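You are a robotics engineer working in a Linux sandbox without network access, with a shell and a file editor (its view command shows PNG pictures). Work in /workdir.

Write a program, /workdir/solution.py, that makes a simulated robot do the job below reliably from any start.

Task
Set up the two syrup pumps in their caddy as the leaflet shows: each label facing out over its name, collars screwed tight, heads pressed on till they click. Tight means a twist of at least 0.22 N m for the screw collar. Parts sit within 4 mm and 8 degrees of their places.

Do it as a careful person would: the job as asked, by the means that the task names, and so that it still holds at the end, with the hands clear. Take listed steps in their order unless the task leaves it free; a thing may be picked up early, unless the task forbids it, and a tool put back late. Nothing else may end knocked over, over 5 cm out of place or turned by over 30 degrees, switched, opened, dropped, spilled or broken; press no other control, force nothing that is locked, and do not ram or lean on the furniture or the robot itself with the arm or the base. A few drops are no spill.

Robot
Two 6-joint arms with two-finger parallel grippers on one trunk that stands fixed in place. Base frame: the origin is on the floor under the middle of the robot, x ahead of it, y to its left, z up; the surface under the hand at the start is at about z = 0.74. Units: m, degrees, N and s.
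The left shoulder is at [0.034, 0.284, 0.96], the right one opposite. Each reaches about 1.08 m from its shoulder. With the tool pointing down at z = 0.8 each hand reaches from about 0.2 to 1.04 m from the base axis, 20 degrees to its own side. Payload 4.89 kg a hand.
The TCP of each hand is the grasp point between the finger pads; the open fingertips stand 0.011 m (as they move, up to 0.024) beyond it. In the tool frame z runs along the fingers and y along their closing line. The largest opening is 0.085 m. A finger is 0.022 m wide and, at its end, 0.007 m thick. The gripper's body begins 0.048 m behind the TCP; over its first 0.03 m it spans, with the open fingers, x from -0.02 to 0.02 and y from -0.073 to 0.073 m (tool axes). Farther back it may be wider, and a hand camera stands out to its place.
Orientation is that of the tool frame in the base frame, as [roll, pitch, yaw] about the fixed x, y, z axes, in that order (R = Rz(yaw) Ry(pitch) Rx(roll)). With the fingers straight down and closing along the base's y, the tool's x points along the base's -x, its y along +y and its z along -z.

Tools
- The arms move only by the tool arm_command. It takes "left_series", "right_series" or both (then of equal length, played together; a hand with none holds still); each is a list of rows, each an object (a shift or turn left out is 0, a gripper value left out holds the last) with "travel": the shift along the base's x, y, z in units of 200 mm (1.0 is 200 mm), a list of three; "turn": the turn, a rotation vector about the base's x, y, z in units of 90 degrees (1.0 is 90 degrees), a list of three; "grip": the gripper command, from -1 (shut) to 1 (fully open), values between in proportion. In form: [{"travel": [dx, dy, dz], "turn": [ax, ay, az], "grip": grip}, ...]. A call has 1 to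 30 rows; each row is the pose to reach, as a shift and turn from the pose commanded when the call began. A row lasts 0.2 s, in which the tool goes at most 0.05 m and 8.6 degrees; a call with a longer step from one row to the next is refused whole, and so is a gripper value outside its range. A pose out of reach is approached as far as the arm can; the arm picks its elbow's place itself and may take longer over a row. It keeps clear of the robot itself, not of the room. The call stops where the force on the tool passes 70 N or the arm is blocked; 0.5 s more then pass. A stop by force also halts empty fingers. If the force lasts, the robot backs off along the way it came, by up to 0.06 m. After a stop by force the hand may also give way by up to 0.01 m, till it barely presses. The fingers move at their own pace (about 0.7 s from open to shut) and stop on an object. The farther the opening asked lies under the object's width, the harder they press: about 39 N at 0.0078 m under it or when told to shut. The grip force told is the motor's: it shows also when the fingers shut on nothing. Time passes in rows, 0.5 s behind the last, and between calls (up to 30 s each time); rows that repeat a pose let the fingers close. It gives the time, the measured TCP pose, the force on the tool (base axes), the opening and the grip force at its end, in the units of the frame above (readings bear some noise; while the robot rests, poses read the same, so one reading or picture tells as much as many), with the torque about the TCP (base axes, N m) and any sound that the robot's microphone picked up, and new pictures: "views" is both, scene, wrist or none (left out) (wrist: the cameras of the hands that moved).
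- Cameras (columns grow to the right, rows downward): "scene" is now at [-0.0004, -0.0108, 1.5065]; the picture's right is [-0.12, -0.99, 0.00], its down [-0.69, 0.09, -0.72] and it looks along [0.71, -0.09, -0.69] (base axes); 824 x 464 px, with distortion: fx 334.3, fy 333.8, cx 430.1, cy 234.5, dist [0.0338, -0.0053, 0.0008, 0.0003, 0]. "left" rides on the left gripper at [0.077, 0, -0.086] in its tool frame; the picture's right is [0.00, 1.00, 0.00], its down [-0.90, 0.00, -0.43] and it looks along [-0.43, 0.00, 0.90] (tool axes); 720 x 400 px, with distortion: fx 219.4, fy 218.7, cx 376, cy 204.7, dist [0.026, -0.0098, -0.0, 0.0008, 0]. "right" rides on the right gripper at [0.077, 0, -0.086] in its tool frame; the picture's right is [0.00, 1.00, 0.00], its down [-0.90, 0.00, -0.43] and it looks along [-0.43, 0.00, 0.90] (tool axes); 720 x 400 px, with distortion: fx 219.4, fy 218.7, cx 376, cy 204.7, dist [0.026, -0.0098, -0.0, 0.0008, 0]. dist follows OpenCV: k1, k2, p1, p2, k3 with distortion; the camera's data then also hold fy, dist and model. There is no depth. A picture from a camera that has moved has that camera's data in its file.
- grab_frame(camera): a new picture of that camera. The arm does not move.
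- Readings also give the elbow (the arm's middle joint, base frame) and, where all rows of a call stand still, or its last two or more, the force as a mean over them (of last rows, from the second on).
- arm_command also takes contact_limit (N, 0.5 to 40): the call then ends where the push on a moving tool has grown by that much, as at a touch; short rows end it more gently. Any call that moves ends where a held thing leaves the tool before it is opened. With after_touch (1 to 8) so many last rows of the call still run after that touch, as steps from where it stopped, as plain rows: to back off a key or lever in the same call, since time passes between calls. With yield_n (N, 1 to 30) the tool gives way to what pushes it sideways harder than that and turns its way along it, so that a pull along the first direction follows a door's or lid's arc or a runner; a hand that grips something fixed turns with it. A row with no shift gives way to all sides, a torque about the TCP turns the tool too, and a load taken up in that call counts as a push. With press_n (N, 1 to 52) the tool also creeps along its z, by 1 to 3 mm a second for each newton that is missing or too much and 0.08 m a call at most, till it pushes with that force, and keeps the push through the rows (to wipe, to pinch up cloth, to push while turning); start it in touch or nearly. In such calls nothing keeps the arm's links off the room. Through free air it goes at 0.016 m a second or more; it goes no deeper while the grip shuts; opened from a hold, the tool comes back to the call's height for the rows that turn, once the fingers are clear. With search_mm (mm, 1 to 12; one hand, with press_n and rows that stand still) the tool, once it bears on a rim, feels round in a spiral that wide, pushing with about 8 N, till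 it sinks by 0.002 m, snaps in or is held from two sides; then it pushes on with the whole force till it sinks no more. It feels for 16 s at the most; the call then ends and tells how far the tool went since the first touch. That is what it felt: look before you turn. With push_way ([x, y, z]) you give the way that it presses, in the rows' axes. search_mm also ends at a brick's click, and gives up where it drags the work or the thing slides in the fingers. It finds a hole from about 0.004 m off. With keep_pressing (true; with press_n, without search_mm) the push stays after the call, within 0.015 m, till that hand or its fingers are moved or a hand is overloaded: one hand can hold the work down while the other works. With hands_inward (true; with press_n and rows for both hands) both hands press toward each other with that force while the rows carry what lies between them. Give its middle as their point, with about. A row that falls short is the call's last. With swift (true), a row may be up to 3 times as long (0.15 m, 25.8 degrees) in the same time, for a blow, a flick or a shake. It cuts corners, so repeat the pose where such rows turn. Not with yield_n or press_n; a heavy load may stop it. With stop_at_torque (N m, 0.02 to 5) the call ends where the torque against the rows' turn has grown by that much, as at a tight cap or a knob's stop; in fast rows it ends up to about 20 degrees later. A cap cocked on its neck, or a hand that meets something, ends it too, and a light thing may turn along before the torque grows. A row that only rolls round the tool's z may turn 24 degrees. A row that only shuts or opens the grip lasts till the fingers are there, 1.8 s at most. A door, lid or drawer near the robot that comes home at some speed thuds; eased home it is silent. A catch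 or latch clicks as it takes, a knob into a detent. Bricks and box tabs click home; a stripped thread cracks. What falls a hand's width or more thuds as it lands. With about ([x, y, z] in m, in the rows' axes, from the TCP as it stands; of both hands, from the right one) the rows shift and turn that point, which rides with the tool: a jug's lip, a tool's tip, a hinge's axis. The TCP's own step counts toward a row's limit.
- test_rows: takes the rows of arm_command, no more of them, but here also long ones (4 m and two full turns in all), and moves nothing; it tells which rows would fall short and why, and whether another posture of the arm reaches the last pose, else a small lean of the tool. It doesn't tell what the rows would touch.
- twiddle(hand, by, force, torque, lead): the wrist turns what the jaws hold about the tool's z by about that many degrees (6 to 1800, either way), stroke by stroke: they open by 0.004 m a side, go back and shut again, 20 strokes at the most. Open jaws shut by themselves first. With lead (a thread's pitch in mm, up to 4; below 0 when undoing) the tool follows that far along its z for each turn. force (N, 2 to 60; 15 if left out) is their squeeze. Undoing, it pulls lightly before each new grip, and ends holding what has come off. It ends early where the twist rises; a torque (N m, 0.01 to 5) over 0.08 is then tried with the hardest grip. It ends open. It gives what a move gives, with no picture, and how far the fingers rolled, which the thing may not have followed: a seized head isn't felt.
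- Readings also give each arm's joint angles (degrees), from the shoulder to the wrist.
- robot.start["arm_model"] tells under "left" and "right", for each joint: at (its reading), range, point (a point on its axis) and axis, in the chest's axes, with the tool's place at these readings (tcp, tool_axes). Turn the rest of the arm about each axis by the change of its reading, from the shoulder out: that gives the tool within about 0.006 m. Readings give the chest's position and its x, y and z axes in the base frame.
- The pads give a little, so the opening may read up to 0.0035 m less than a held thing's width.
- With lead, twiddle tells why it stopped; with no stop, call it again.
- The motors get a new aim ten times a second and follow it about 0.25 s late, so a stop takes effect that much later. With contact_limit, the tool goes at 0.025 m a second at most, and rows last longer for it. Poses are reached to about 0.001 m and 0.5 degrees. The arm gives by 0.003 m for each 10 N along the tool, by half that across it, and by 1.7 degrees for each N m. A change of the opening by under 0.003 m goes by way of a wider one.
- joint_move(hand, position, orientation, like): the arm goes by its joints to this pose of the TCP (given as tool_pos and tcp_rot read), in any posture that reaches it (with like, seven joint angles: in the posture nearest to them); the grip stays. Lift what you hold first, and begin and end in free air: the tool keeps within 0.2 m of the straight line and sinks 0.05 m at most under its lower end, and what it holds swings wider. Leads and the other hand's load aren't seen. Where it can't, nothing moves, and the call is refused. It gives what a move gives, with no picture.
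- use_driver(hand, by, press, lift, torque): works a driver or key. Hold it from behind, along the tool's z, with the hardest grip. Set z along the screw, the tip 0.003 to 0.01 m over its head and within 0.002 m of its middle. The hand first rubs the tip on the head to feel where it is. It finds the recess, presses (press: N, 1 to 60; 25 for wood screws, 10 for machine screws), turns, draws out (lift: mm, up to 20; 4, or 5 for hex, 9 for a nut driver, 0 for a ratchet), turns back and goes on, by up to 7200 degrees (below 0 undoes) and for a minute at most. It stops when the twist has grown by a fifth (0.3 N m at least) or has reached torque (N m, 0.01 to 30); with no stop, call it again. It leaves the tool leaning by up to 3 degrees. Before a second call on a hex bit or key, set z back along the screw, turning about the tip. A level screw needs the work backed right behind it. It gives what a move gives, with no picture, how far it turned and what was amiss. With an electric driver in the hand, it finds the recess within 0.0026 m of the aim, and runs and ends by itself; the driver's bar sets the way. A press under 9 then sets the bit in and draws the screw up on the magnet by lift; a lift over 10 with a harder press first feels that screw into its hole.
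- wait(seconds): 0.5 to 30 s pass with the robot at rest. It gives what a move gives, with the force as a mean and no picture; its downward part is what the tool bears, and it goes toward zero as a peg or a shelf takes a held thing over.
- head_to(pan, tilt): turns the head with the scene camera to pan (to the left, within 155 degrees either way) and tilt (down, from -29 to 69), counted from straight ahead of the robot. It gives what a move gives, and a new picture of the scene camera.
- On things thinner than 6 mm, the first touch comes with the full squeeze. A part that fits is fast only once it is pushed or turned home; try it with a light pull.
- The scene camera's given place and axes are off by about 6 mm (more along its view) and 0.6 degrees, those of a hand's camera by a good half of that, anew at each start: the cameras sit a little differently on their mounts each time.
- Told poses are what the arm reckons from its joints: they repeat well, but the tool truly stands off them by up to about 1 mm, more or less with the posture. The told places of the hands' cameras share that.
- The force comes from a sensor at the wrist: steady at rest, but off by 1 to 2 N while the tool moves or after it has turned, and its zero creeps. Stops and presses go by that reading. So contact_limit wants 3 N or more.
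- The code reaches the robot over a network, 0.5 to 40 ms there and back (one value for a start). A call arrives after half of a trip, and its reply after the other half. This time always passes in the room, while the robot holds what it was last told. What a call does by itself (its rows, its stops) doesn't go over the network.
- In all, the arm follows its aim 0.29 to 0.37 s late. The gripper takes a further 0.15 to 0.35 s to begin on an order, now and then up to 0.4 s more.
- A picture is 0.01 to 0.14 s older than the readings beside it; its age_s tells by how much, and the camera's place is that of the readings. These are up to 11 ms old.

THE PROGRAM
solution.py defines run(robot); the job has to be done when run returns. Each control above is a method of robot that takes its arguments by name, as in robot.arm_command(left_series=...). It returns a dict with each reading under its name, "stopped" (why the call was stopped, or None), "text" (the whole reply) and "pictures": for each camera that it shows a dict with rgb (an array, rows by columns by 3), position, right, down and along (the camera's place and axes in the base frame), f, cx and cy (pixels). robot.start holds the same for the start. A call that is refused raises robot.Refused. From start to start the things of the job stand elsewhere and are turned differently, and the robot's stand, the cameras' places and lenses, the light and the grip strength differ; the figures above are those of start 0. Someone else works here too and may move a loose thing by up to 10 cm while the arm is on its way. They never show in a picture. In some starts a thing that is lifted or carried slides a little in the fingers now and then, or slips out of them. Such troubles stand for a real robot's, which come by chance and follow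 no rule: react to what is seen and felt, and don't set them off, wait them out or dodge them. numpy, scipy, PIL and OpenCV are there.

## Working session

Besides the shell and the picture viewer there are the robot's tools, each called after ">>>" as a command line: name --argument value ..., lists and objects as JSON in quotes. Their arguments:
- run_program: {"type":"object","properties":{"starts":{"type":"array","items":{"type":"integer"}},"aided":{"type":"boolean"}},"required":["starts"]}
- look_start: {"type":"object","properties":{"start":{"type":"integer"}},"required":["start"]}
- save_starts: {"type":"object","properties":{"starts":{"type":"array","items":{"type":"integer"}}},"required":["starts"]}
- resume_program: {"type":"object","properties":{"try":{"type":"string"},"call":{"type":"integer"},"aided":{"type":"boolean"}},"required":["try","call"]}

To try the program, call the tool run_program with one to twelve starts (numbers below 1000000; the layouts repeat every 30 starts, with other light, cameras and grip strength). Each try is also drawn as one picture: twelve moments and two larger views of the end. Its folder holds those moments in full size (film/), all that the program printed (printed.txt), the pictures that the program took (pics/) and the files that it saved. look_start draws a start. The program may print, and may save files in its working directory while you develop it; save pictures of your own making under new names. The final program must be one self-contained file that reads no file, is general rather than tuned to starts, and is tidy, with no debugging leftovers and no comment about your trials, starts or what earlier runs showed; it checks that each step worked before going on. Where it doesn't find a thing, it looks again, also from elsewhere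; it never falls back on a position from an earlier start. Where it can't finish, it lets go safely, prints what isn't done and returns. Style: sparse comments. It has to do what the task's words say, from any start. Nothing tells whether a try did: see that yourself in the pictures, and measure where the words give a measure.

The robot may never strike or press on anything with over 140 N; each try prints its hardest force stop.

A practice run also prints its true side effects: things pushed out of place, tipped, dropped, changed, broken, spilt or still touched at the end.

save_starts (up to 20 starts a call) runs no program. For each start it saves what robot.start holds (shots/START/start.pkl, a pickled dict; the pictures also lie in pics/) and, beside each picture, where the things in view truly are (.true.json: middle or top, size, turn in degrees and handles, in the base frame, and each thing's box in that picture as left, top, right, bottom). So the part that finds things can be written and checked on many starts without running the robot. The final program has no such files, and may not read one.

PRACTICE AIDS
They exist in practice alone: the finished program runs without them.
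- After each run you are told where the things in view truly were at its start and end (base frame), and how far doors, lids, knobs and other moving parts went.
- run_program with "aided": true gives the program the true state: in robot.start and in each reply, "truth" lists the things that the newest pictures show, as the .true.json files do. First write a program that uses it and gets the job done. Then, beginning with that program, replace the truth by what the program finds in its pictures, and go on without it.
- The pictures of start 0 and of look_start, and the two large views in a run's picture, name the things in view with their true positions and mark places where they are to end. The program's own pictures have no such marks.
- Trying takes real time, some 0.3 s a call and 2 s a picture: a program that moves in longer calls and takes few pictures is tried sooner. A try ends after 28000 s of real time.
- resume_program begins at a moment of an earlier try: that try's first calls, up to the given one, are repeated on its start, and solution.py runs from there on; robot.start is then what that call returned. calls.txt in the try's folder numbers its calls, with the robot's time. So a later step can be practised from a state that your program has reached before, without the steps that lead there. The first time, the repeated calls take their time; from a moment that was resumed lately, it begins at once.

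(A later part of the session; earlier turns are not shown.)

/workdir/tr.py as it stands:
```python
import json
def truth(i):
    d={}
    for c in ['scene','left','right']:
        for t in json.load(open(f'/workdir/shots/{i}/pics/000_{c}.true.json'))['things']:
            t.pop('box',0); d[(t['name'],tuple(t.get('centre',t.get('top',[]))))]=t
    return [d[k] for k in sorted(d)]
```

View /tmp/m0.png

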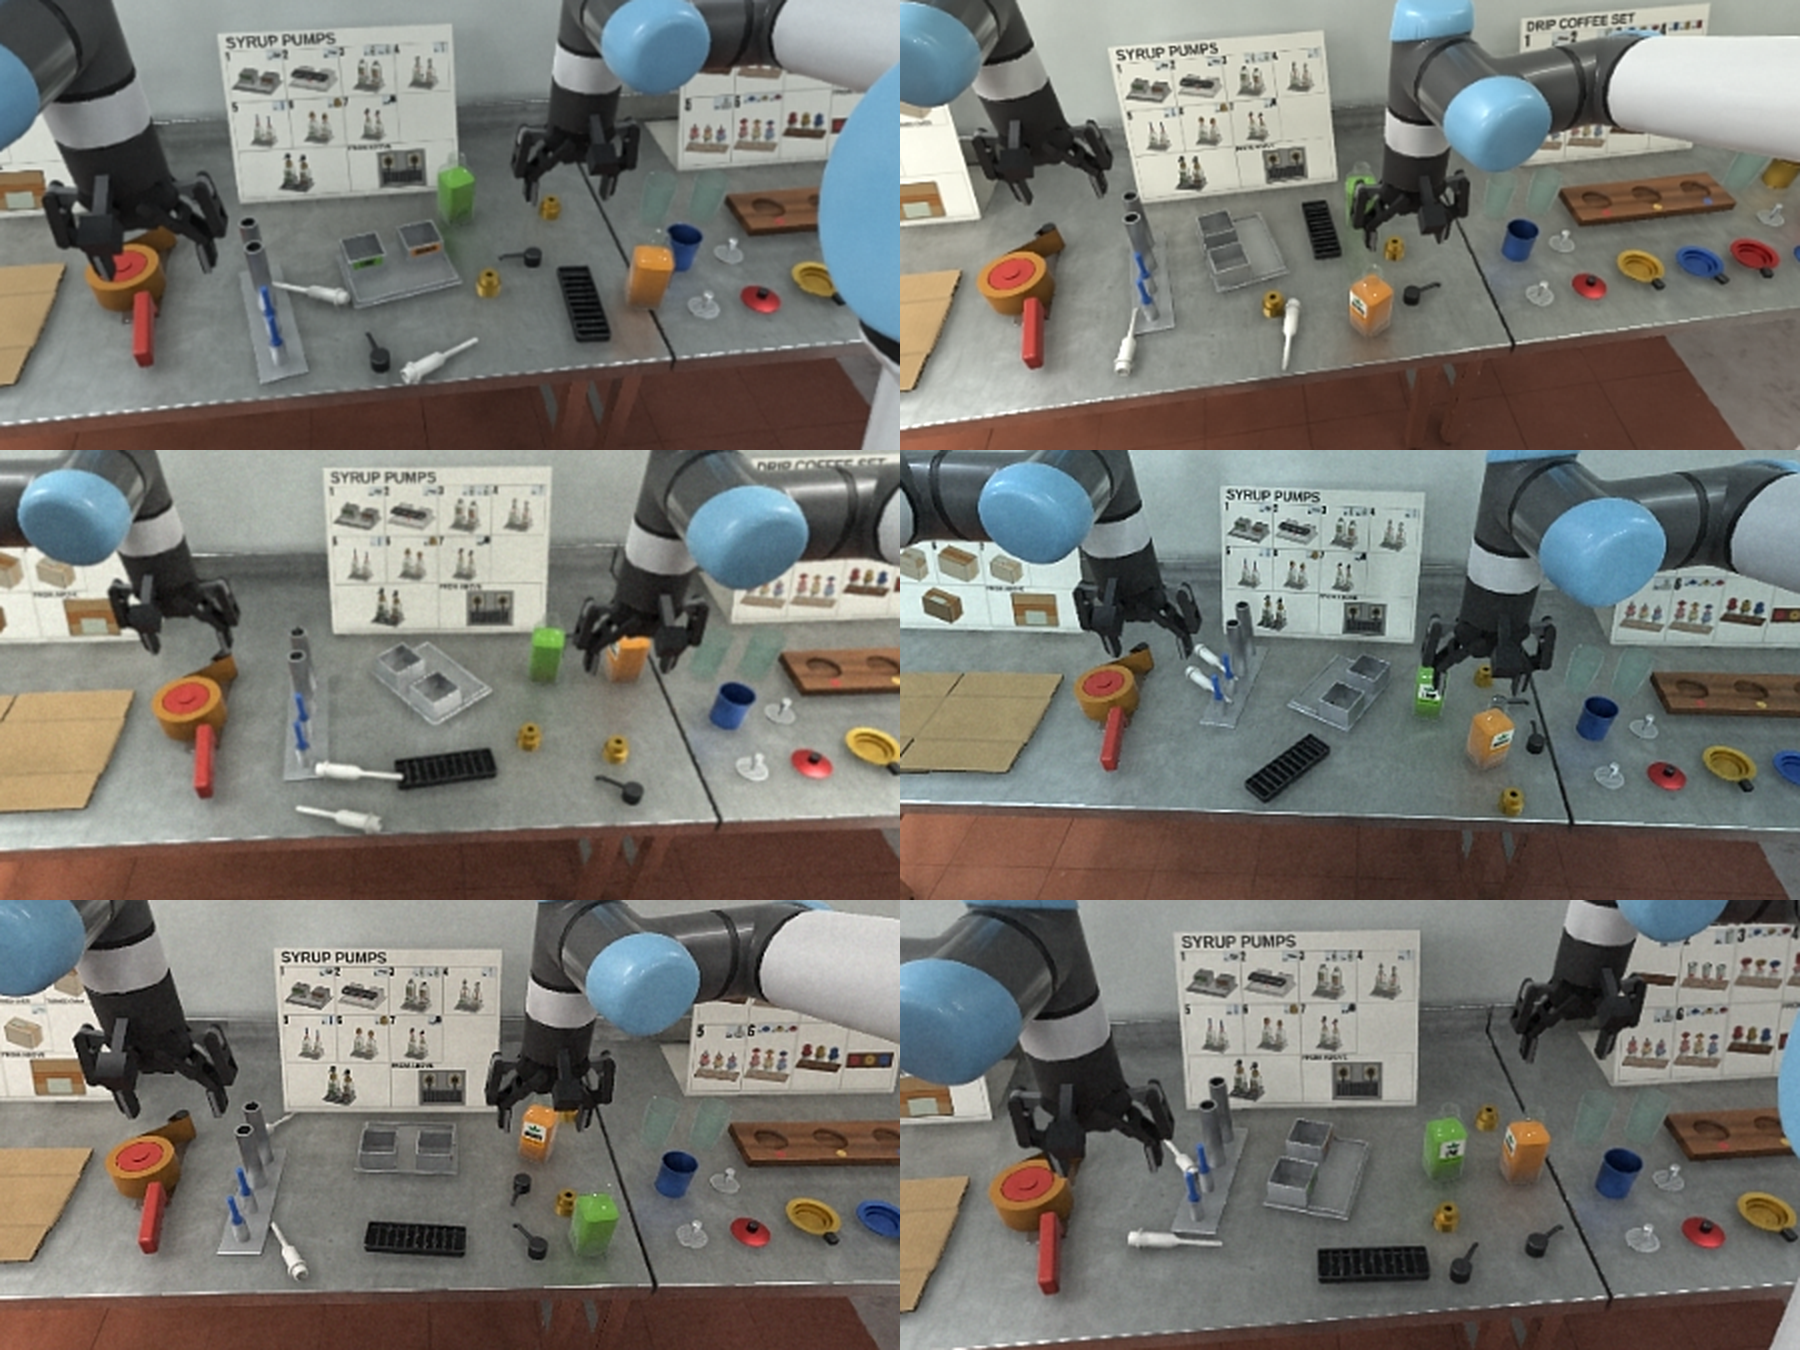

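View /tmp/m6.png

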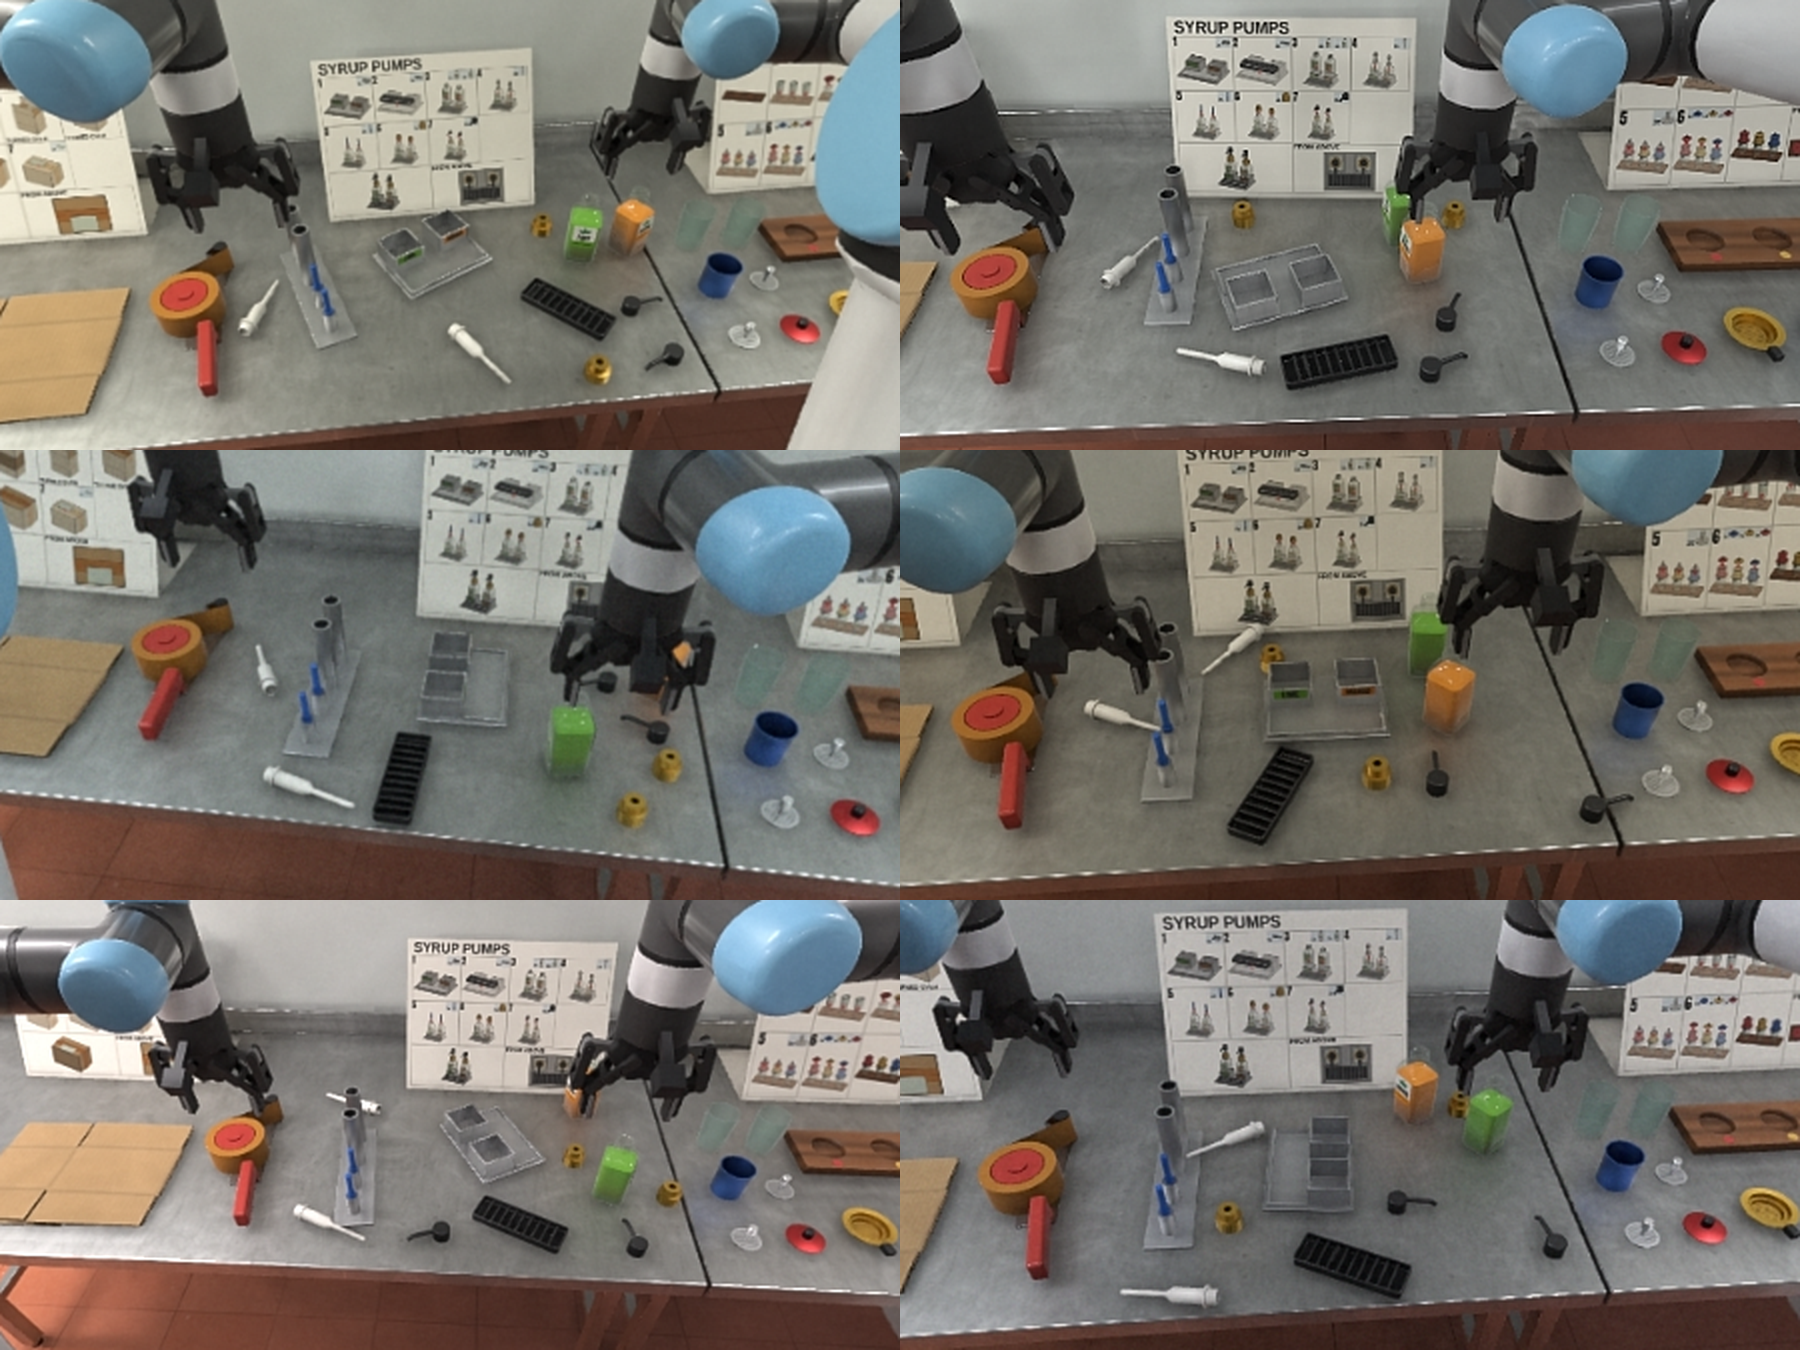

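```bash
cd /workdir; python3 -c "import matplotlib" ; python3 -c "import torch"; python3 -c "import sklearn"; python3 -c "import numba"; python3 --version; which gcc g++ cc; cat > plot.py <<'E'
from tr import *
import numpy as np, cv2
S=600
W=np.full((5*360,6*560*1//1,3),255,np.uint8)
tiles=[]
col={'syrup caddy':(120,120,120),'drip catcher':(0,0,0),'lime syrup bottle':(0,200,0),'mango syrup bottle':(0,140,255),'pump barrel':(255,0,255),'pump plunger':(255,0,0),'screw collar':(0,180,200),'pump head':(60,60,60),'drying stand':(200,150,100)}
rng={}
for i in range(30):
    im=np.full((260,380,3),255,np.uint8)
    P=lambda x,y:(int((0.48-y)*380),int((1.1-x)*380))
    T=truth(i)
    for t in T:
        if 'size' not in t: continue
        c=col.get(t['name'],(200,200,255)); x,y,z=t['centre']; a=np.radians(t['yaw']); sx,sy,sz=t['size']
        rng.setdefault(t['name'],[]).append([x,y,z,t['tilt']]+t['size'])
        if t['name']=='pump barrel':
            cv2.circle(im,P(x,y),5,c,-1); cv2.putText(im,f"{z:.3f} {t['tilt']}",P(x,y),0,.33,(0,0,255)); continue
        u=np.array([np.cos(a),np.sin(a)]);v=np.array([-u[1],u[0]])
        pts=[P(*(np.array([x,y])+u*sx/2*p+v*sy/2*q)) for p,q in[(1,1),(1,-1),(-1,-1),(-1,1)]]
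        cv2.polylines(im,[np.array(pts)],True,c,1)
        cv2.line(im,P(x,y),P(*(np.array([x,y])-v*sy/2)),c,1)
    cv2.putText(im,str(i)+' n=%d'%sum(t['name'] in col for t in T),(3,15),0,.5,(0,0,0)); cv2.rectangle(im,(0,0),(379,259),(0,0,0))
    tiles.append(im)
cv2.imwrite('/tmp/a.png',np.vstack([np.hstack(tiles[k:k+5]) for k in range(0,30,5)]))
for k,v in rng.items(): print(k,len(v),np.min(v,0),np.max(v,0))
E
python3 plot.py
```

```text
Python 3.13.15
blue brewing cup 21 [ 0.67  -0.575  0.77   0.     0.059  0.059  0.06 ] [ 0.82  -0.375  0.77   0.     0.059  0.059  0.06 ]
coffee press 23 [ 0.555 -0.575  0.757  0.     0.048  0.048  0.035] [ 0.775 -0.375  0.757  0.     0.048  0.048  0.035]
drip catcher 30 [ 0.549 -0.336  0.748  0.     0.16   0.054  0.017] [0.84  0.139 0.748 0.    0.16  0.054 0.017]
drying stand 25 [0.653 0.111 0.803 0.    0.07  0.25  0.126] [0.878 0.292 0.803 0.    0.07  0.25  0.126]
lime syrup bottle 30 [ 0.619 -0.389  0.806  0.     0.056  0.056  0.132] [0.992 0.003 0.806 0.    0.056 0.056 0.132]
mango syrup bottle 30 [ 0.546 -0.455  0.806  0.     0.056  0.056  0.132] [0.998 0.165 0.806 0.    0.056 0.056 0.132]
pump barrel 60 [ 5.37e-01 -1.69e-01  7.50e-01  8.20e+01  3.00e-02  3.00e-02  1.34e-01] [9.80e-01 4.04e-01 7.61e-01 9.30e+01 3.00e-02 3.00e-02 1.34e-01]
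pump head 60 [ 0.518 -0.433  0.752  0.     0.03   0.076  0.024] [1.076 0.059 0.752 0.    0.03  0.076 0.024]
pump plunger 60 [0.561 0.1   0.792 0.    0.014 0.014 0.092] [0.852 0.294 0.792 0.    0.014 0.014 0.092]
screw collar 60 [ 0.51  -0.365  0.756  0.     0.04   0.04   0.033] [0.98  0.144 0.756 0.    0.04  0.04  0.033]
syrup caddy 30 [ 0.718 -0.132  0.762  0.     0.184  0.138  0.045] [0.898 0.081 0.762 0.    0.184 0.138 0.045]
red tape gun 24 [0.674 0.319 0.769 0.    0.307 0.125 0.058] [0.818 0.545 0.769 0.    0.307 0.125 0.058]
coffee glass 5 [ 0.79  -0.575  0.783  0.     0.059  0.059  0.085] [ 0.84  -0.425  0.783  0.     0.059  0.059  0.085]
red filter lid 3 [ 0.61  -0.57   0.753  0.     0.06   0.06   0.027] [ 0.66  -0.52   0.753  0.     0.06   0.06   0.027]Traceback (most recent call last):
  File "<string>", line 1, in <module>
    import matplotlib
ModuleNotFoundError: No module named 'matplotlib'
Traceback (most recent call last):
  File "<string>", line 1, in <module>
    import torch
ModuleNotFoundError: No module named 'torch'
Traceback (most recent call last):
  File "<string>", line 1, in <module>
    import sklearn
ModuleNotFoundError: No module named 'sklearn'
Traceback (most recent call last):
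  File "<string>", line 1, in <module>
    import numba
ModuleNotFoundError: No module named 'numba'
which: no gcc in (/usr/local/sbin:/usr/local/bin:/usr/sbin:/usr/bin:/sbin:/bin)
which: no g++ in (/usr/local/sbin:/usr/local/bin:/usr/sbin:/usr/bin:/sbin:/bin)
which: no cc in (/usr/local/sbin:/usr/local/bin:/usr/sbin:/usr/bin:/sbin:/bin)
```

View /tmp/a.png

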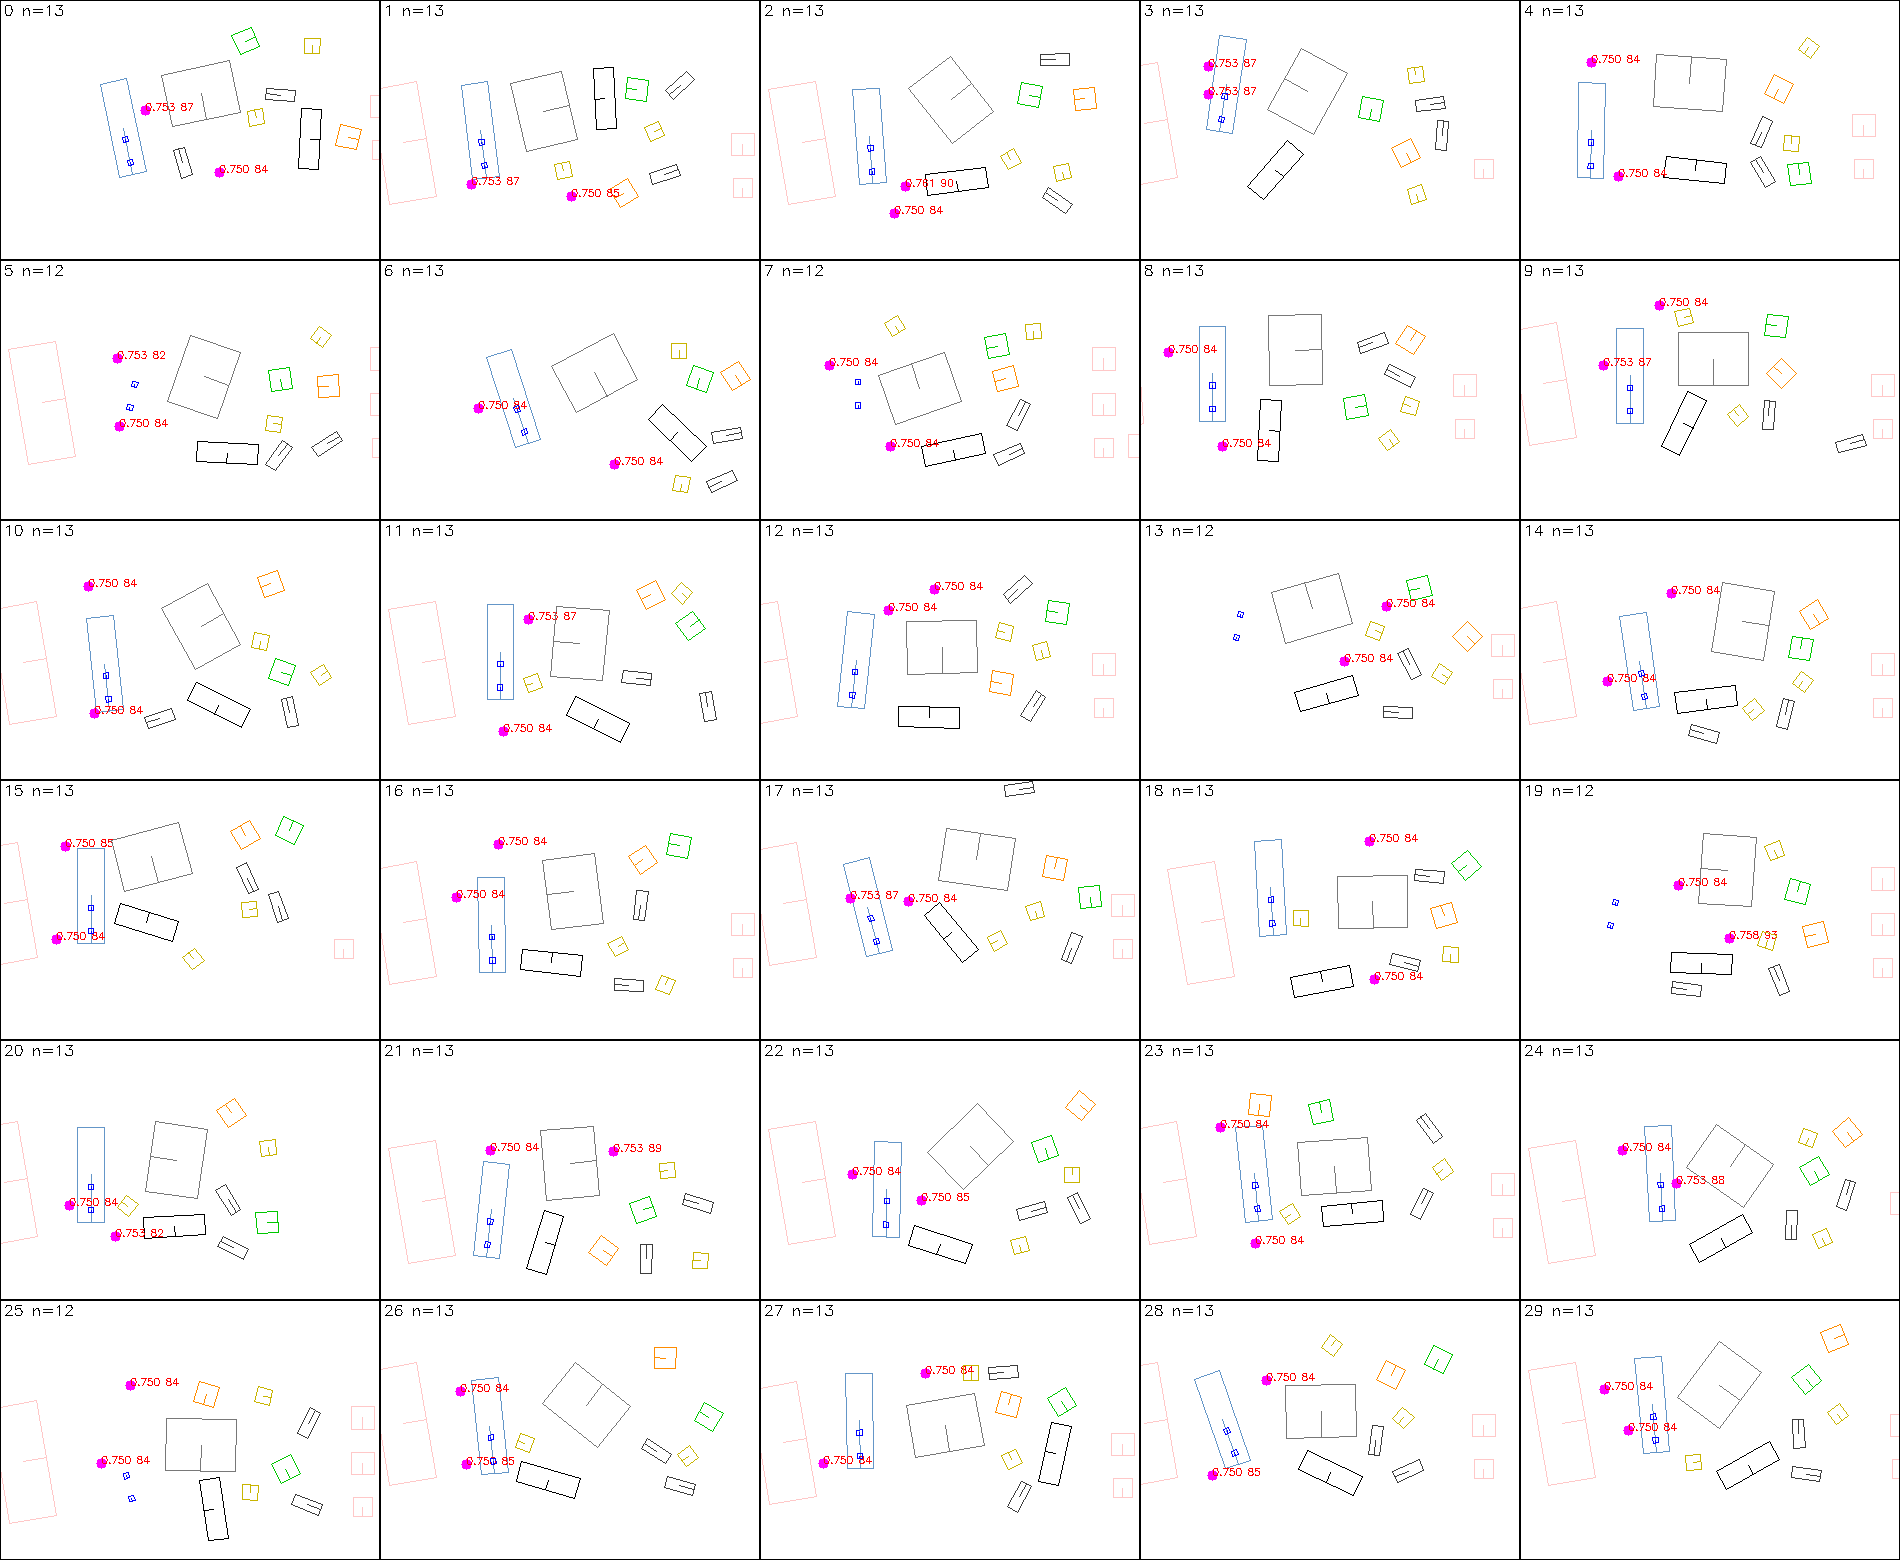

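```bash
cd /workdir; cat > camlib.py <<'E'
import numpy as np, cv2, json, pickle
class Cam:
    def __init__(s,p):
        s.rgb=p.get('rgb'); s.t=np.array(p['position'],float); R=np.array([p['right'],p['down'],p['along']],float).T
        u,_,v=np.linalg.svd(R); s.R=u@v
        s.K=np.array([[p['f'],0,p['cx']],[0,p.get('fy',p['f']),p['cy']],[0,0,1.]]); s.d=np.array(p.get('dist',np.zeros(5)),float)
    def proj(s,P):
        q=(np.asarray(P,float).reshape(-1,3)-s.t)@s.R
        return cv2.projectPoints(q,np.zeros(3),np.zeros(3),s.K,s.d)[0].reshape(-1,2)
    def ray(s,uv):
        n=cv2.undistortPoints(np.array(uv,float).reshape(-1,1,2),s.K,s.d).reshape(-1,2)
        d=np.c_[n,np.ones(len(n))]@s.R.T; return d/np.linalg.norm(d,axis=1,keepdims=True)
    def onz(s,uv,z):
        d=s.ray(uv); return s.t+d*((z-s.t[2])/d[:,2])[:,None]
def load(path):
    p=json.load(open(path[:-4]+'.json')); p['rgb']=cv2.imread(path)[:,:,::-1].copy(); return Cam(p)
E
python3 -c "
from camlib import *
c=load('shots/0/pics/000_scene.png')
print(c.onz([[330,191.5],[441,185],[300,293],[600,265]],0.74))
a=c.onz([[330,191.5]],0.74)[0]; d=c.ray([[319,107]])[0]; print(c.t+d*(a[1]-c.t[1])/d[1])
import pickle
for i in range(30):
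    s=pickle.load(open(f'shots/{i}/start.pkl','rb')); p=s['pictures']
    print(i,s['left_tool_pos'],s['right_tool_pos'],s['right_tcp_rot'],s['head pan, tilt'],s['chest position'],p['left']['f'],p['right']['f'],p['scene']['f'],p['left']['cx'],np.round(p['right']['position']-s['right_tool_pos'],4),p['right']['along'])
"

```

```text
[[ 1.06901751  0.2379798   0.74      ]
 [ 1.05871254 -0.18671456  0.74      ]
 [ 0.60028413  0.27840949  0.74      ]
 [ 0.59405505 -0.59784738  0.74      ]]
[1.2342455 0.2379798 0.9947044]
0 [0.5254, 0.1948, 1.0712] [0.6645, -0.2578, 1.0181] [180.0, 0.0, 180.0] [-7.2, 44.0] [0.0, -0.0001, 0.96] 219.4 219.4 334.3 376.0 [-0.0773  0.      0.0856] [ 0.4301 -0.0016 -0.9027]
1 [0.6489, 0.2506, 1.032] [0.5282, -0.1878, 0.9957] [-180.0, 0.2, 180.0] [-9.2, 47.7] [-0.0, -0.0001, 0.96] 219.4 219.4 280.0 376.0 [-0.0774  0.0005  0.0853] [ 4.340e-01  5.000e-04 -9.008e-01]
2 [0.6556, 0.2997, 0.9859] [0.5709, -0.2622, 0.9998] [-179.9, 0.0, -180.0] [-3.3, 47.1] [0.0001, 0.0002, 0.9599] 219.4 219.4 308.3 376.0 [-0.0774  0.0008  0.0858] [ 0.4305 -0.0012 -0.9026]
3 [0.6018, 0.2822, 1.0376] [0.5422, -0.1426, 1.0404] [-180.0, -0.1, -180.0] [2.1, 45.9] [0.0001, 0.0002, 0.96] 219.4 219.4 288.3 376.0 [-0.0761 -0.0002  0.0855] [ 0.4298 -0.0013 -0.9029]
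4 [0.5554, 0.2742, 1.0899] [0.6011, -0.143, 1.0267] [-180.0, 0.1, 180.0] [-1.2, 44.7] [0.0, -0.0001, 0.9599] 219.4 219.4 314.3 376.0 [-0.077   0.0006  0.0857] [ 4.317e-01  9.000e-04 -9.020e-01]
5 [0.5311, 0.1804, 1.0316] [0.669, -0.354, 1.0448] [-179.8, 0.1, 180.0] [-5.2, 45.1] [-0.0001, -0.0, 0.9599] 219.4 219.4 335.3 376.0 [-0.077   0.0001  0.0846] [ 0.4322 -0.0017 -0.9018]
6 [0.538, 0.1582, 1.076] [0.6702, -0.3757, 1.0118] [-179.9, 0.0, -180.0] [-7.2, 46.1] [-0.0, 0.0, 0.96] 219.4 219.4 294.8 376.0 [-0.0763  0.      0.0859] [ 0.4308 -0.0025 -0.9024]
7 [0.4839, 0.2827, 1.0894] [0.596, -0.1652, 1.0171] [179.9, 0.0, -180.0] [-2.6, 45.0] [-0.0001, 0.0, 0.96] 219.4 219.4 342.9 376.0 [-0.0772  0.0002  0.0857] [ 0.4304  0.0011 -0.9027]
8 [0.709, 0.373, 1.0421] [0.5504, -0.1066, 1.0174] [-180.0, 0.0, 180.0] [6.8, 45.0] [0.0, 0.0, 0.9601] 219.4 219.4 351.7 376.0 [-0.0773  0.0001  0.0854] [ 0.4321  0.     -0.9018]
9 [0.5937, 0.2093, 1.0168] [0.5781, -0.2052, 1.0565] [-180.0, 0.1, 179.9] [-3.3, 44.4] [-0.0001, 0.0, 0.96] 219.4 219.4 377.3 376.0 [-0.0764  0.0006  0.0854] [ 4.318e-01  5.000e-04 -9.020e-01]
10 [0.5944, 0.3401, 1.0038] [0.5288, -0.1856, 1.0751] [-180.0, 0.0, -180.0] [3.2, 47.1] [0.0, 0.0, 0.9599] 219.4 219.4 278.0 376.0 [-0.0761  0.0003  0.0856] [ 4.303e-01 -5.000e-04 -9.027e-01]
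11 [0.7154, 0.3032, 0.9983] [0.6051, -0.2644, 1.0355] [-180.0, 0.1, -180.0] [-4.8, 45.8] [-0.0001, -0.0002, 0.9599] 219.4 219.4 342.5 376.0 [-0.0764  0.0005  0.0857] [ 4.305e-01  1.000e-04 -9.026e-01]
12 [0.6907, 0.3597, 1.0553] [0.5933, -0.2596, 1.081] [180.0, 0.0, 180.0] [2.9, 46.2] [0.0, -0.0002, 0.9601] 219.4 219.4 316.6 376.0 [-0.0769  0.0006  0.0855] [ 0.4318 -0.0011 -0.902 ]
13 [0.5874, 0.1897, 1.0774] [0.5835, -0.3583, 1.0686] [180.0, 0.0, 180.0] [-8.0, 44.0] [0.0001, 0.0001, 0.9599] 219.4 219.4 360.9 376.0 [-0.0766 -0.0005  0.0857] [ 4.310e-01  3.000e-04 -9.023e-01]
14 [0.6617, 0.2299, 0.9966] [0.6555, -0.3708, 1.0364] [-179.9, 0.0, -180.0] [-3.0, 45.9] [-0.0, -0.0001, 0.9599] 219.4 219.4 300.0 376.0 [-0.0776  0.0002  0.0857] [ 0.431  -0.0033 -0.9024]
15 [0.6136, 0.3842, 1.051] [0.5367, -0.162, 1.029] [-180.0, 0.1, -180.0] [4.7, 43.3] [0.0, -0.0001, 0.9599] 219.4 219.4 307.4 376.0 [-0.0775 -0.0002  0.0856] [ 4.312e-01 -4.000e-04 -9.023e-01]
16 [0.5397, 0.3115, 1.0792] [0.5297, -0.1836, 1.0338] [180.0, 0.0, -180.0] [-4.6, 44.5] [0.0002, -0.0001, 0.9598] 219.4 219.4 314.2 376.0 [-0.0764  0.0001  0.0858] [ 4.303e-01 -2.000e-04 -9.027e-01]
17 [0.5709, 0.2294, 1.015] [0.648, -0.2644, 0.9959] [180.0, 0.0, 180.0] [-20.9, 48.1] [0.0001, -0.0002, 0.96] 219.4 219.4 310.3 376.0 [-0.0768  0.0006  0.0854] [ 0.4304  0.0016 -0.9026]
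18 [0.5554, 0.0735, 1.0392] [0.5584, -0.3851, 1.0677] [-179.9, 0.0, -179.9] [-12.6, 46.5] [0.0002, -0.0001, 0.9601] 219.4 219.4 279.6 376.0 [-0.0773  0.0003  0.0856] [ 0.4286 -0.0021 -0.9035]
19 [0.5402, 0.1504, 1.0756] [0.624, -0.3357, 1.0516] [-180.0, 0.0, -180.0] [-8.2, 46.7] [-0.0002, 0.0001, 0.9601] 219.4 219.4 341.3 376.0 [-0.0773  0.      0.0858] [ 4.312e-01 -9.000e-04 -9.023e-01]
20 [0.641, 0.3965, 0.9908] [0.5444, -0.1333, 1.0615] [180.0, 0.0, -180.0] [-2.0, 45.6] [-0.0, -0.0001, 0.96] 219.4 219.4 333.2 376.0 [-0.0766  0.0005  0.0858] [ 4.321e-01  5.000e-04 -9.018e-01]
21 [0.6869, 0.2636, 0.9869] [0.5565, -0.2224, 1.0496] [-180.0, 0.0, -180.0] [-4.6, 48.6] [-0.0002, 0.0, 0.96] 219.4 219.4 385.7 376.0 [-0.0771  0.0005  0.0856] [ 0.4312 -0.0014 -0.9022]
22 [0.5872, 0.1798, 1.0007] [0.5255, -0.1947, 1.0901] [-180.0, 0.0, -180.0] [1.7, 48.3] [0.0002, -0.0001, 0.9601] 219.4 219.4 307.9 376.0 [-0.0772  0.0002  0.0858] [ 4.308e-01  7.000e-04 -9.025e-01]
23 [0.6115, 0.2381, 1.0597] [0.5716, -0.1805, 1.0631] [-180.0, 0.1, 180.0] [-0.3, 44.9] [-0.0001, 0.0001, 0.9601] 219.4 219.4 324.0 376.0 [-0.0774 -0.0003  0.0858] [ 4.312e-01  5.000e-04 -9.022e-01]
24 [0.5384, 0.156, 1.0963] [0.6172, -0.2354, 1.0985] [-179.9, 0.1, -180.0] [-3.4, 46.3] [0.0001, 0.0, 0.96] 219.4 219.4 353.6 376.0 [-0.0776  0.      0.0856] [ 4.314e-01 -7.000e-04 -9.021e-01]
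25 [0.6682, 0.3207, 1.0546] [0.614, -0.3523, 1.0101] [-179.9, 0.0, -179.8] [-5.5, 46.9] [0.0, 0.0, 0.9603] 219.4 219.4 343.7 376.0 [-0.0763 -0.0003  0.0858] [ 4.308e-01 -3.000e-04 -9.024e-01]
26 [0.6165, 0.3598, 0.9938] [0.5373, -0.1589, 1.0853] [180.0, 0.0, -180.0] [-6.0, 45.2] [-0.0001, 0.0, 0.96] 219.4 219.4 277.8 376.0 [-0.0767 -0.0002  0.0861] [ 4.297e-01  9.000e-04 -9.030e-01]
27 [0.5898, 0.2162, 1.0601] [0.5037, -0.2458, 1.0734] [-180.0, 0.0, -180.0] [2.4, 47.0] [0.0001, -0.0001, 0.9599] 219.4 219.4 323.2 376.0 [-0.0762  0.0001  0.0856] [ 4.296e-01  9.000e-04 -9.031e-01]
28 [0.5398, 0.3294, 1.0642] [0.5751, -0.1944, 1.0077] [180.0, 0.0, -180.0] [-1.6, 43.5] [-0.0001, 0.0001, 0.9599] 219.4 219.4 306.7 376.0 [-0.0774  0.0003  0.0852] [ 0.4302  0.0013 -0.9028]
29 [0.5299, 0.1827, 1.049] [0.533, -0.2814, 1.0121] [179.8, 0.0, 179.8] [-0.3, 44.5] [-0.0001, 0.0002, 0.96] 219.4 219.4 320.5 376.0 [-0.0773 -0.0001  0.0856] [ 4.306e-01  4.000e-04 -9.025e-01]
```

```bash
cd /workdir; cat > explib.py <<'E'
import numpy as np, json
from scipy.spatial.transform import Rotation as Rot
CAM_T=np.array([0.077,0,-0.086]); CAM_R=np.array([[0,1,0],[-.9026,0,-.4305],[-.4305,0,.9026]]).T
def down(yaw=0,tilt=0):
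    return (Rot.from_euler('z',yaw,degrees=True)*Rot.from_euler('y',-tilt,degrees=True)).as_matrix()@np.diag([-1.,1,-1])
class X:
    def __init__(s,robot): s.r=robot; s.last=robot.start
    def pose(s,h): return np.array(s.last[h+'_tool_pos']),Rot.from_euler('xyz',s.last[h+'_tcp_rot'],degrees=True).as_matrix()
    def go(s,h,p,R=None,grip=None,step=0.045,**kw):
        p0,R0=s.pose(h); R=R0 if R is None else R
        d=np.array(p)-p0; w=Rot.from_matrix(R@R0.T).as_rotvec(degrees=True)
        n=int(max(1,np.ceil(np.linalg.norm(d)/step),np.ceil(np.linalg.norm(w)/8)))
        n=min(n,30)
        rows=[dict(travel=list(d*k/n/0.2),turn=list(w*k/n/90)) for k in range(1,n+1)]
        if grip is not None:
            for r in rows: r['grip']=grip
        s.last=s.r.arm_command(**{h+'_series':rows},**kw)
        if s.last['stopped']: print('STOP',s.last['stopped'])
        return s.last
    def look(s,h,target,dist,yaw,tilt,**kw):
        R=down(yaw,tilt); c=np.array(target)-R@CAM_R[:,2]*dist
        p=c-R@CAM_T
        r=s.go(h,p,R,views='wrist',**kw); print('look',np.round(p,3),r[h+'_tool_pos'],r[h+'_joint angles']); return r
E
cat explib.py > solution.py; cat >> solution.py <<'E'
def run(robot):
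    x=X(robot)
    print([a for a in dir(robot) if not a.startswith('_')])
    x.go('left',[0.55,0.42,1.08])
    h='right'
    r=x.look(h,[1.14,0.02,0.88],0.25,0,33)
    print(r['text']); print({k:v for k,v in r.items() if k not in('pictures','text')})
    x.look(h,[1.10,-0.07,0.80],0.18,0,15)
    x.look(h,[1.10,0.10,0.80],0.18,0,15)
    x.look(h,[1.17,0.12,0.95],0.2,0,33)
    x.look(h,[1.17,-0.05,0.95],0.2,0,33)
    x.go(h,[0.85,-0.05,1.0],down())
    x.look(h,[0.853,-0.049,0.76],0.21,12,0)
    x.look(h,[0.853,-0.049,0.76],0.21,12,-25)
    x.go(h,[0.7,-0.1,0.95],down())
    x.look(h,[0.645,-0.098,0.75],0.17,27,-25)
    x.look(h,[0.645,-0.098,0.75],0.17,27,20)
    x.look(h,[0.672,0,0.75],0.17,-30,20)
    x.go(h,[0.75,-0.19,0.9],down())
    x.look(h,[0.791,-0.194,0.756],0.16,0,10)
    x.look(h,[0.791,-0.194,0.756],0.16,0,-25)
    x.go(h,[0.7,-0.3,0.96],down())
    x.look(h,[0.734,-0.32,0.75],0.18,0,-25)
    x.go(h,[0.6,-0.35,0.98],down())
    x.look(h,[0.739,-0.437,0.84],0.19,0,45)
    x.go(h,[0.6,-0.35,0.98],down())
    x.look(h,[0.739,-0.437,0.87],0.16,0,-25)
    x.go(h,[0.55,-0.35,1.05],down())
    h='left'
    x.go(h,[0.7,0.25,1.0],down(-78))
    x.look(h,[0.75,0.153,0.80],0.2,-78,25)
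    x.look(h,[0.70,0.143,0.81],0.16,-78,25)
    x.go(h,[0.75,0.2,0.98],down(-78))
    x.look(h,[0.75,0.153,0.80],0.24,-78,-25)
    x.go(h,[0.55,0.42,1.08],down())
E
```

```text
(no output)
```

>>> run_program --starts '[0]' --aided true

```text
start 0: the program ran to its end; ended at 52 s after 29 calls; force stops 0; side effects: none; picture: runs/003_start0/film.png
truly, at the start (base frame, m): syrup caddy middle [0.853, -0.049, 0.762], turned -78.0 degrees; drip catcher middle [0.734, -0.336, 0.748], turned -3.0 degrees; lime syrup bottle middle [0.992, -0.167, 0.806], turned 23.0 degrees; pump barrel middle [0.809, 0.098, 0.753], turned -25.0 degrees; pump plunger middle [0.732, 0.15, 0.792], turned -78.0 degrees; mango syrup bottle middle [0.739, -0.437, 0.806], turned -13.0 degrees; pump barrel middle [0.645, -0.098, 0.75], turned -153.0 degrees; pump plunger middle [0.672, 0.136, 0.792], turned -78.0 degrees; screw collar middle [0.979, -0.342, 0.756], turned -91.0 degrees; pump head middle [0.672, -0.001, 0.752], turned 107.0 degrees; screw collar middle [0.791, -0.194, 0.756], turned 99.0 degrees; pump head middle [0.85, -0.258, 0.752], turned 175.0 degrees; coffee press middle [0.705, -0.525, 0.757], turned -90.0 degrees; drying stand middle [0.763, 0.156, 0.803], turned -78.0 degrees; blue brewing cup middle [0.82, -0.525, 0.77], turned -90.0 degrees
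truly, at the end (base frame, m): syrup caddy middle [0.853, -0.049, 0.762], turned -78.0 degrees; drip catcher middle [0.734, -0.336, 0.748], turned -3.0 degrees; lime syrup bottle middle [0.992, -0.167, 0.806], turned 23.0 degrees; pump barrel middle [0.809, 0.098, 0.753], turned -25.0 degrees; pump plunger middle [0.732, 0.15, 0.792], turned -78.0 degrees; mango syrup bottle middle [0.739, -0.437, 0.806], turned -13.0 degrees; pump barrel middle [0.645, -0.098, 0.75], turned -153.0 degrees; pump plunger middle [0.672, 0.136, 0.792], turned -78.0 degrees; screw collar middle [0.979, -0.342, 0.756], turned -91.0 degrees; pump head middle [0.672, -0.001, 0.752], turned 107.0 degrees; screw collar middle [0.791, -0.194, 0.756], turned 99.0 degrees; pump head middle [0.85, -0.258, 0.752], turned 175.0 degrees; coffee press middle [0.705, -0.525, 0.757], turned -90.0 degrees; brown carton right bottom flap middle [0.71, 0.57, 0.744], turned to -0.0 degrees (shut 90.0, open 0.0); brown carton back bottom flap middle [0.706, 0.6, 0.751], turned to 0.0 degrees (shut 90.0, open 0.0); red tape gun middle [0.824, 0.369, 0.769], turned 10.0 degrees
truly, parts that move: brown carton right bottom flap turns from 90 (shut) to 0 (open) degrees: -0 at the start, -0 to -0 on the way, -0 at the end; brown carton back bottom flap turns from 90 (shut) to 0 (open) degrees: 0 at the start, 0 to 0 on the way, 0 at the end
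.773]}, {'name': 'pump head', 'centre': [0.85, -0.258, 0.752], 'size': [0.03, 0.076, 0.024], 'yaw': 175.0, 'tilt': 0, 'foot_top_z': [0.74, 0.764]}, {'name': 'syrup pump leaflet', 'centre': [1.171, 0.023, 0.873], 'size': [0.42, 0.193, 0.265], 'yaw': -90.0, 'tilt': 0, 'foot_top_z': [0.74, 1.005]}, {'name': 'drying stand', 'centre': [0.763, 0.156, 0.803], 'size': [0.07, 0.25, 0.126], 'yaw': -78.0, 'tilt': 0, 'foot_top_z': [0.74, 0.866]}, {'name': 'brown carton right bottom flap', 'centre': [0.71, 0.57, 0.744], 'handles': [[0.683, 0.592, 0.743]], 'moves': 'turns', 'axis': [0.0, 1.0, -0.03], 'pivot': [0.746, 0.57, 0.744], 'now': -0.0, 'shut_open': [90.0, 0.0]}, {'name': 'brown carton back bottom flap', 'centre': [0.706, 0.6, 0.751], 'handles': [[0.679, 0.568, 0.751]], 'moves': 'turns', 'axis': [0.0, -1.0, 0.0], 'pivot': [0.742, 0.6, 0.751], 'now': 0.0, 'shut_open': [90.0, 0.0]}]}
look [ 1.08  -0.07   0.874] [0.9747, -0.0291, 0.9833] [17.4, 74.3, 0.0, 4.3, 105.1, 98.2, 15.6]
look [1.08  0.1   0.874] [0.9746, -0.028, 0.9817] [17.2, 74.8, 0.0, 3.3, 104.4, 97.3, 15.3]
look [1.111 0.12  1.024] [0.9762, -0.0274, 0.9815] [17.4, 75.6, 0.0, 1.8, 104.2, 97.7, 15.4]
look [ 1.111 -0.05   1.024] [0.9769, -0.0275, 0.9826] [17.3, 75.9, 0.0, 1.1, 104.0, 97.7, 15.3]
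look [ 0.84  -0.052  0.864] [0.8401, -0.0512, 0.8642] [16.3, 59.6, 0.0, 40.4, 99.9, 89.9, 4.2]
look [ 0.884 -0.042  0.86 ] [0.8544, -0.0485, 0.8631] [16.1, 76.1, 0.0, 5.9, 74.1, 89.3, 3.8]
look [ 0.673 -0.083  0.81 ] [0.6734, -0.0828, 0.8105] [19.0, 52.4, 0.0, 59.7, 87.4, 93.6, -7.2]
look [ 0.628 -0.107  0.815] [0.628, -0.1074, 0.8141] [15.3, 31.4, 0.0, 111.7, 162.4, 85.8, -11.0]
look [0.655 0.01  0.815] [0.6548, 0.0102, 0.8147] [31.1, 42.8, 0.0, 86.1, 138.7, 107.5, 59.9]
look [ 0.789 -0.194  0.815] [0.7897, -0.1942, 0.8153] [7.5, 44.0, 0.0, 81.5, 135.1, 91.4, 7.2]
look [ 0.823 -0.194  0.806] [0.8225, -0.194, 0.8048] [6.1, 70.7, 0.0, 24.2, 70.4, 87.6, 5.8]
look [ 0.766 -0.32   0.82 ] [0.7662, -0.3201, 0.8191] [-2.4, 53.9, 0.0, 55.4, 84.3, 91.2, -2.0]
look [ 0.675 -0.437  0.897] [0.6755, -0.4381, 0.8974] [-19.7, 23.7, 0.0, 128.8, 195.3, 76.4, -14.3]
look [ 0.771 -0.437  0.92 ] [0.771, -0.4369, 0.9186] [-10.6, 49.5, 0.0, 48.8, 73.7, 94.5, -9.7]
look [0.74  0.2   0.882] [0.7395, 0.2005, 0.883] [-1.3, 33.3, 0.0, 91.1, 129.1, 65.4, -78.5]
look [0.696 0.16  0.866] [0.6968, 0.1598, 0.8653] [2.4, 31.2, 0.0, 98.5, 136.4, 65.8, -73.8]
look [0.757 0.122 0.93 ] [0.757, 0.1229, 0.929] [19.6, 49.9, 0.0, 49.2, 85.4, 111.4, -55.6]
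```

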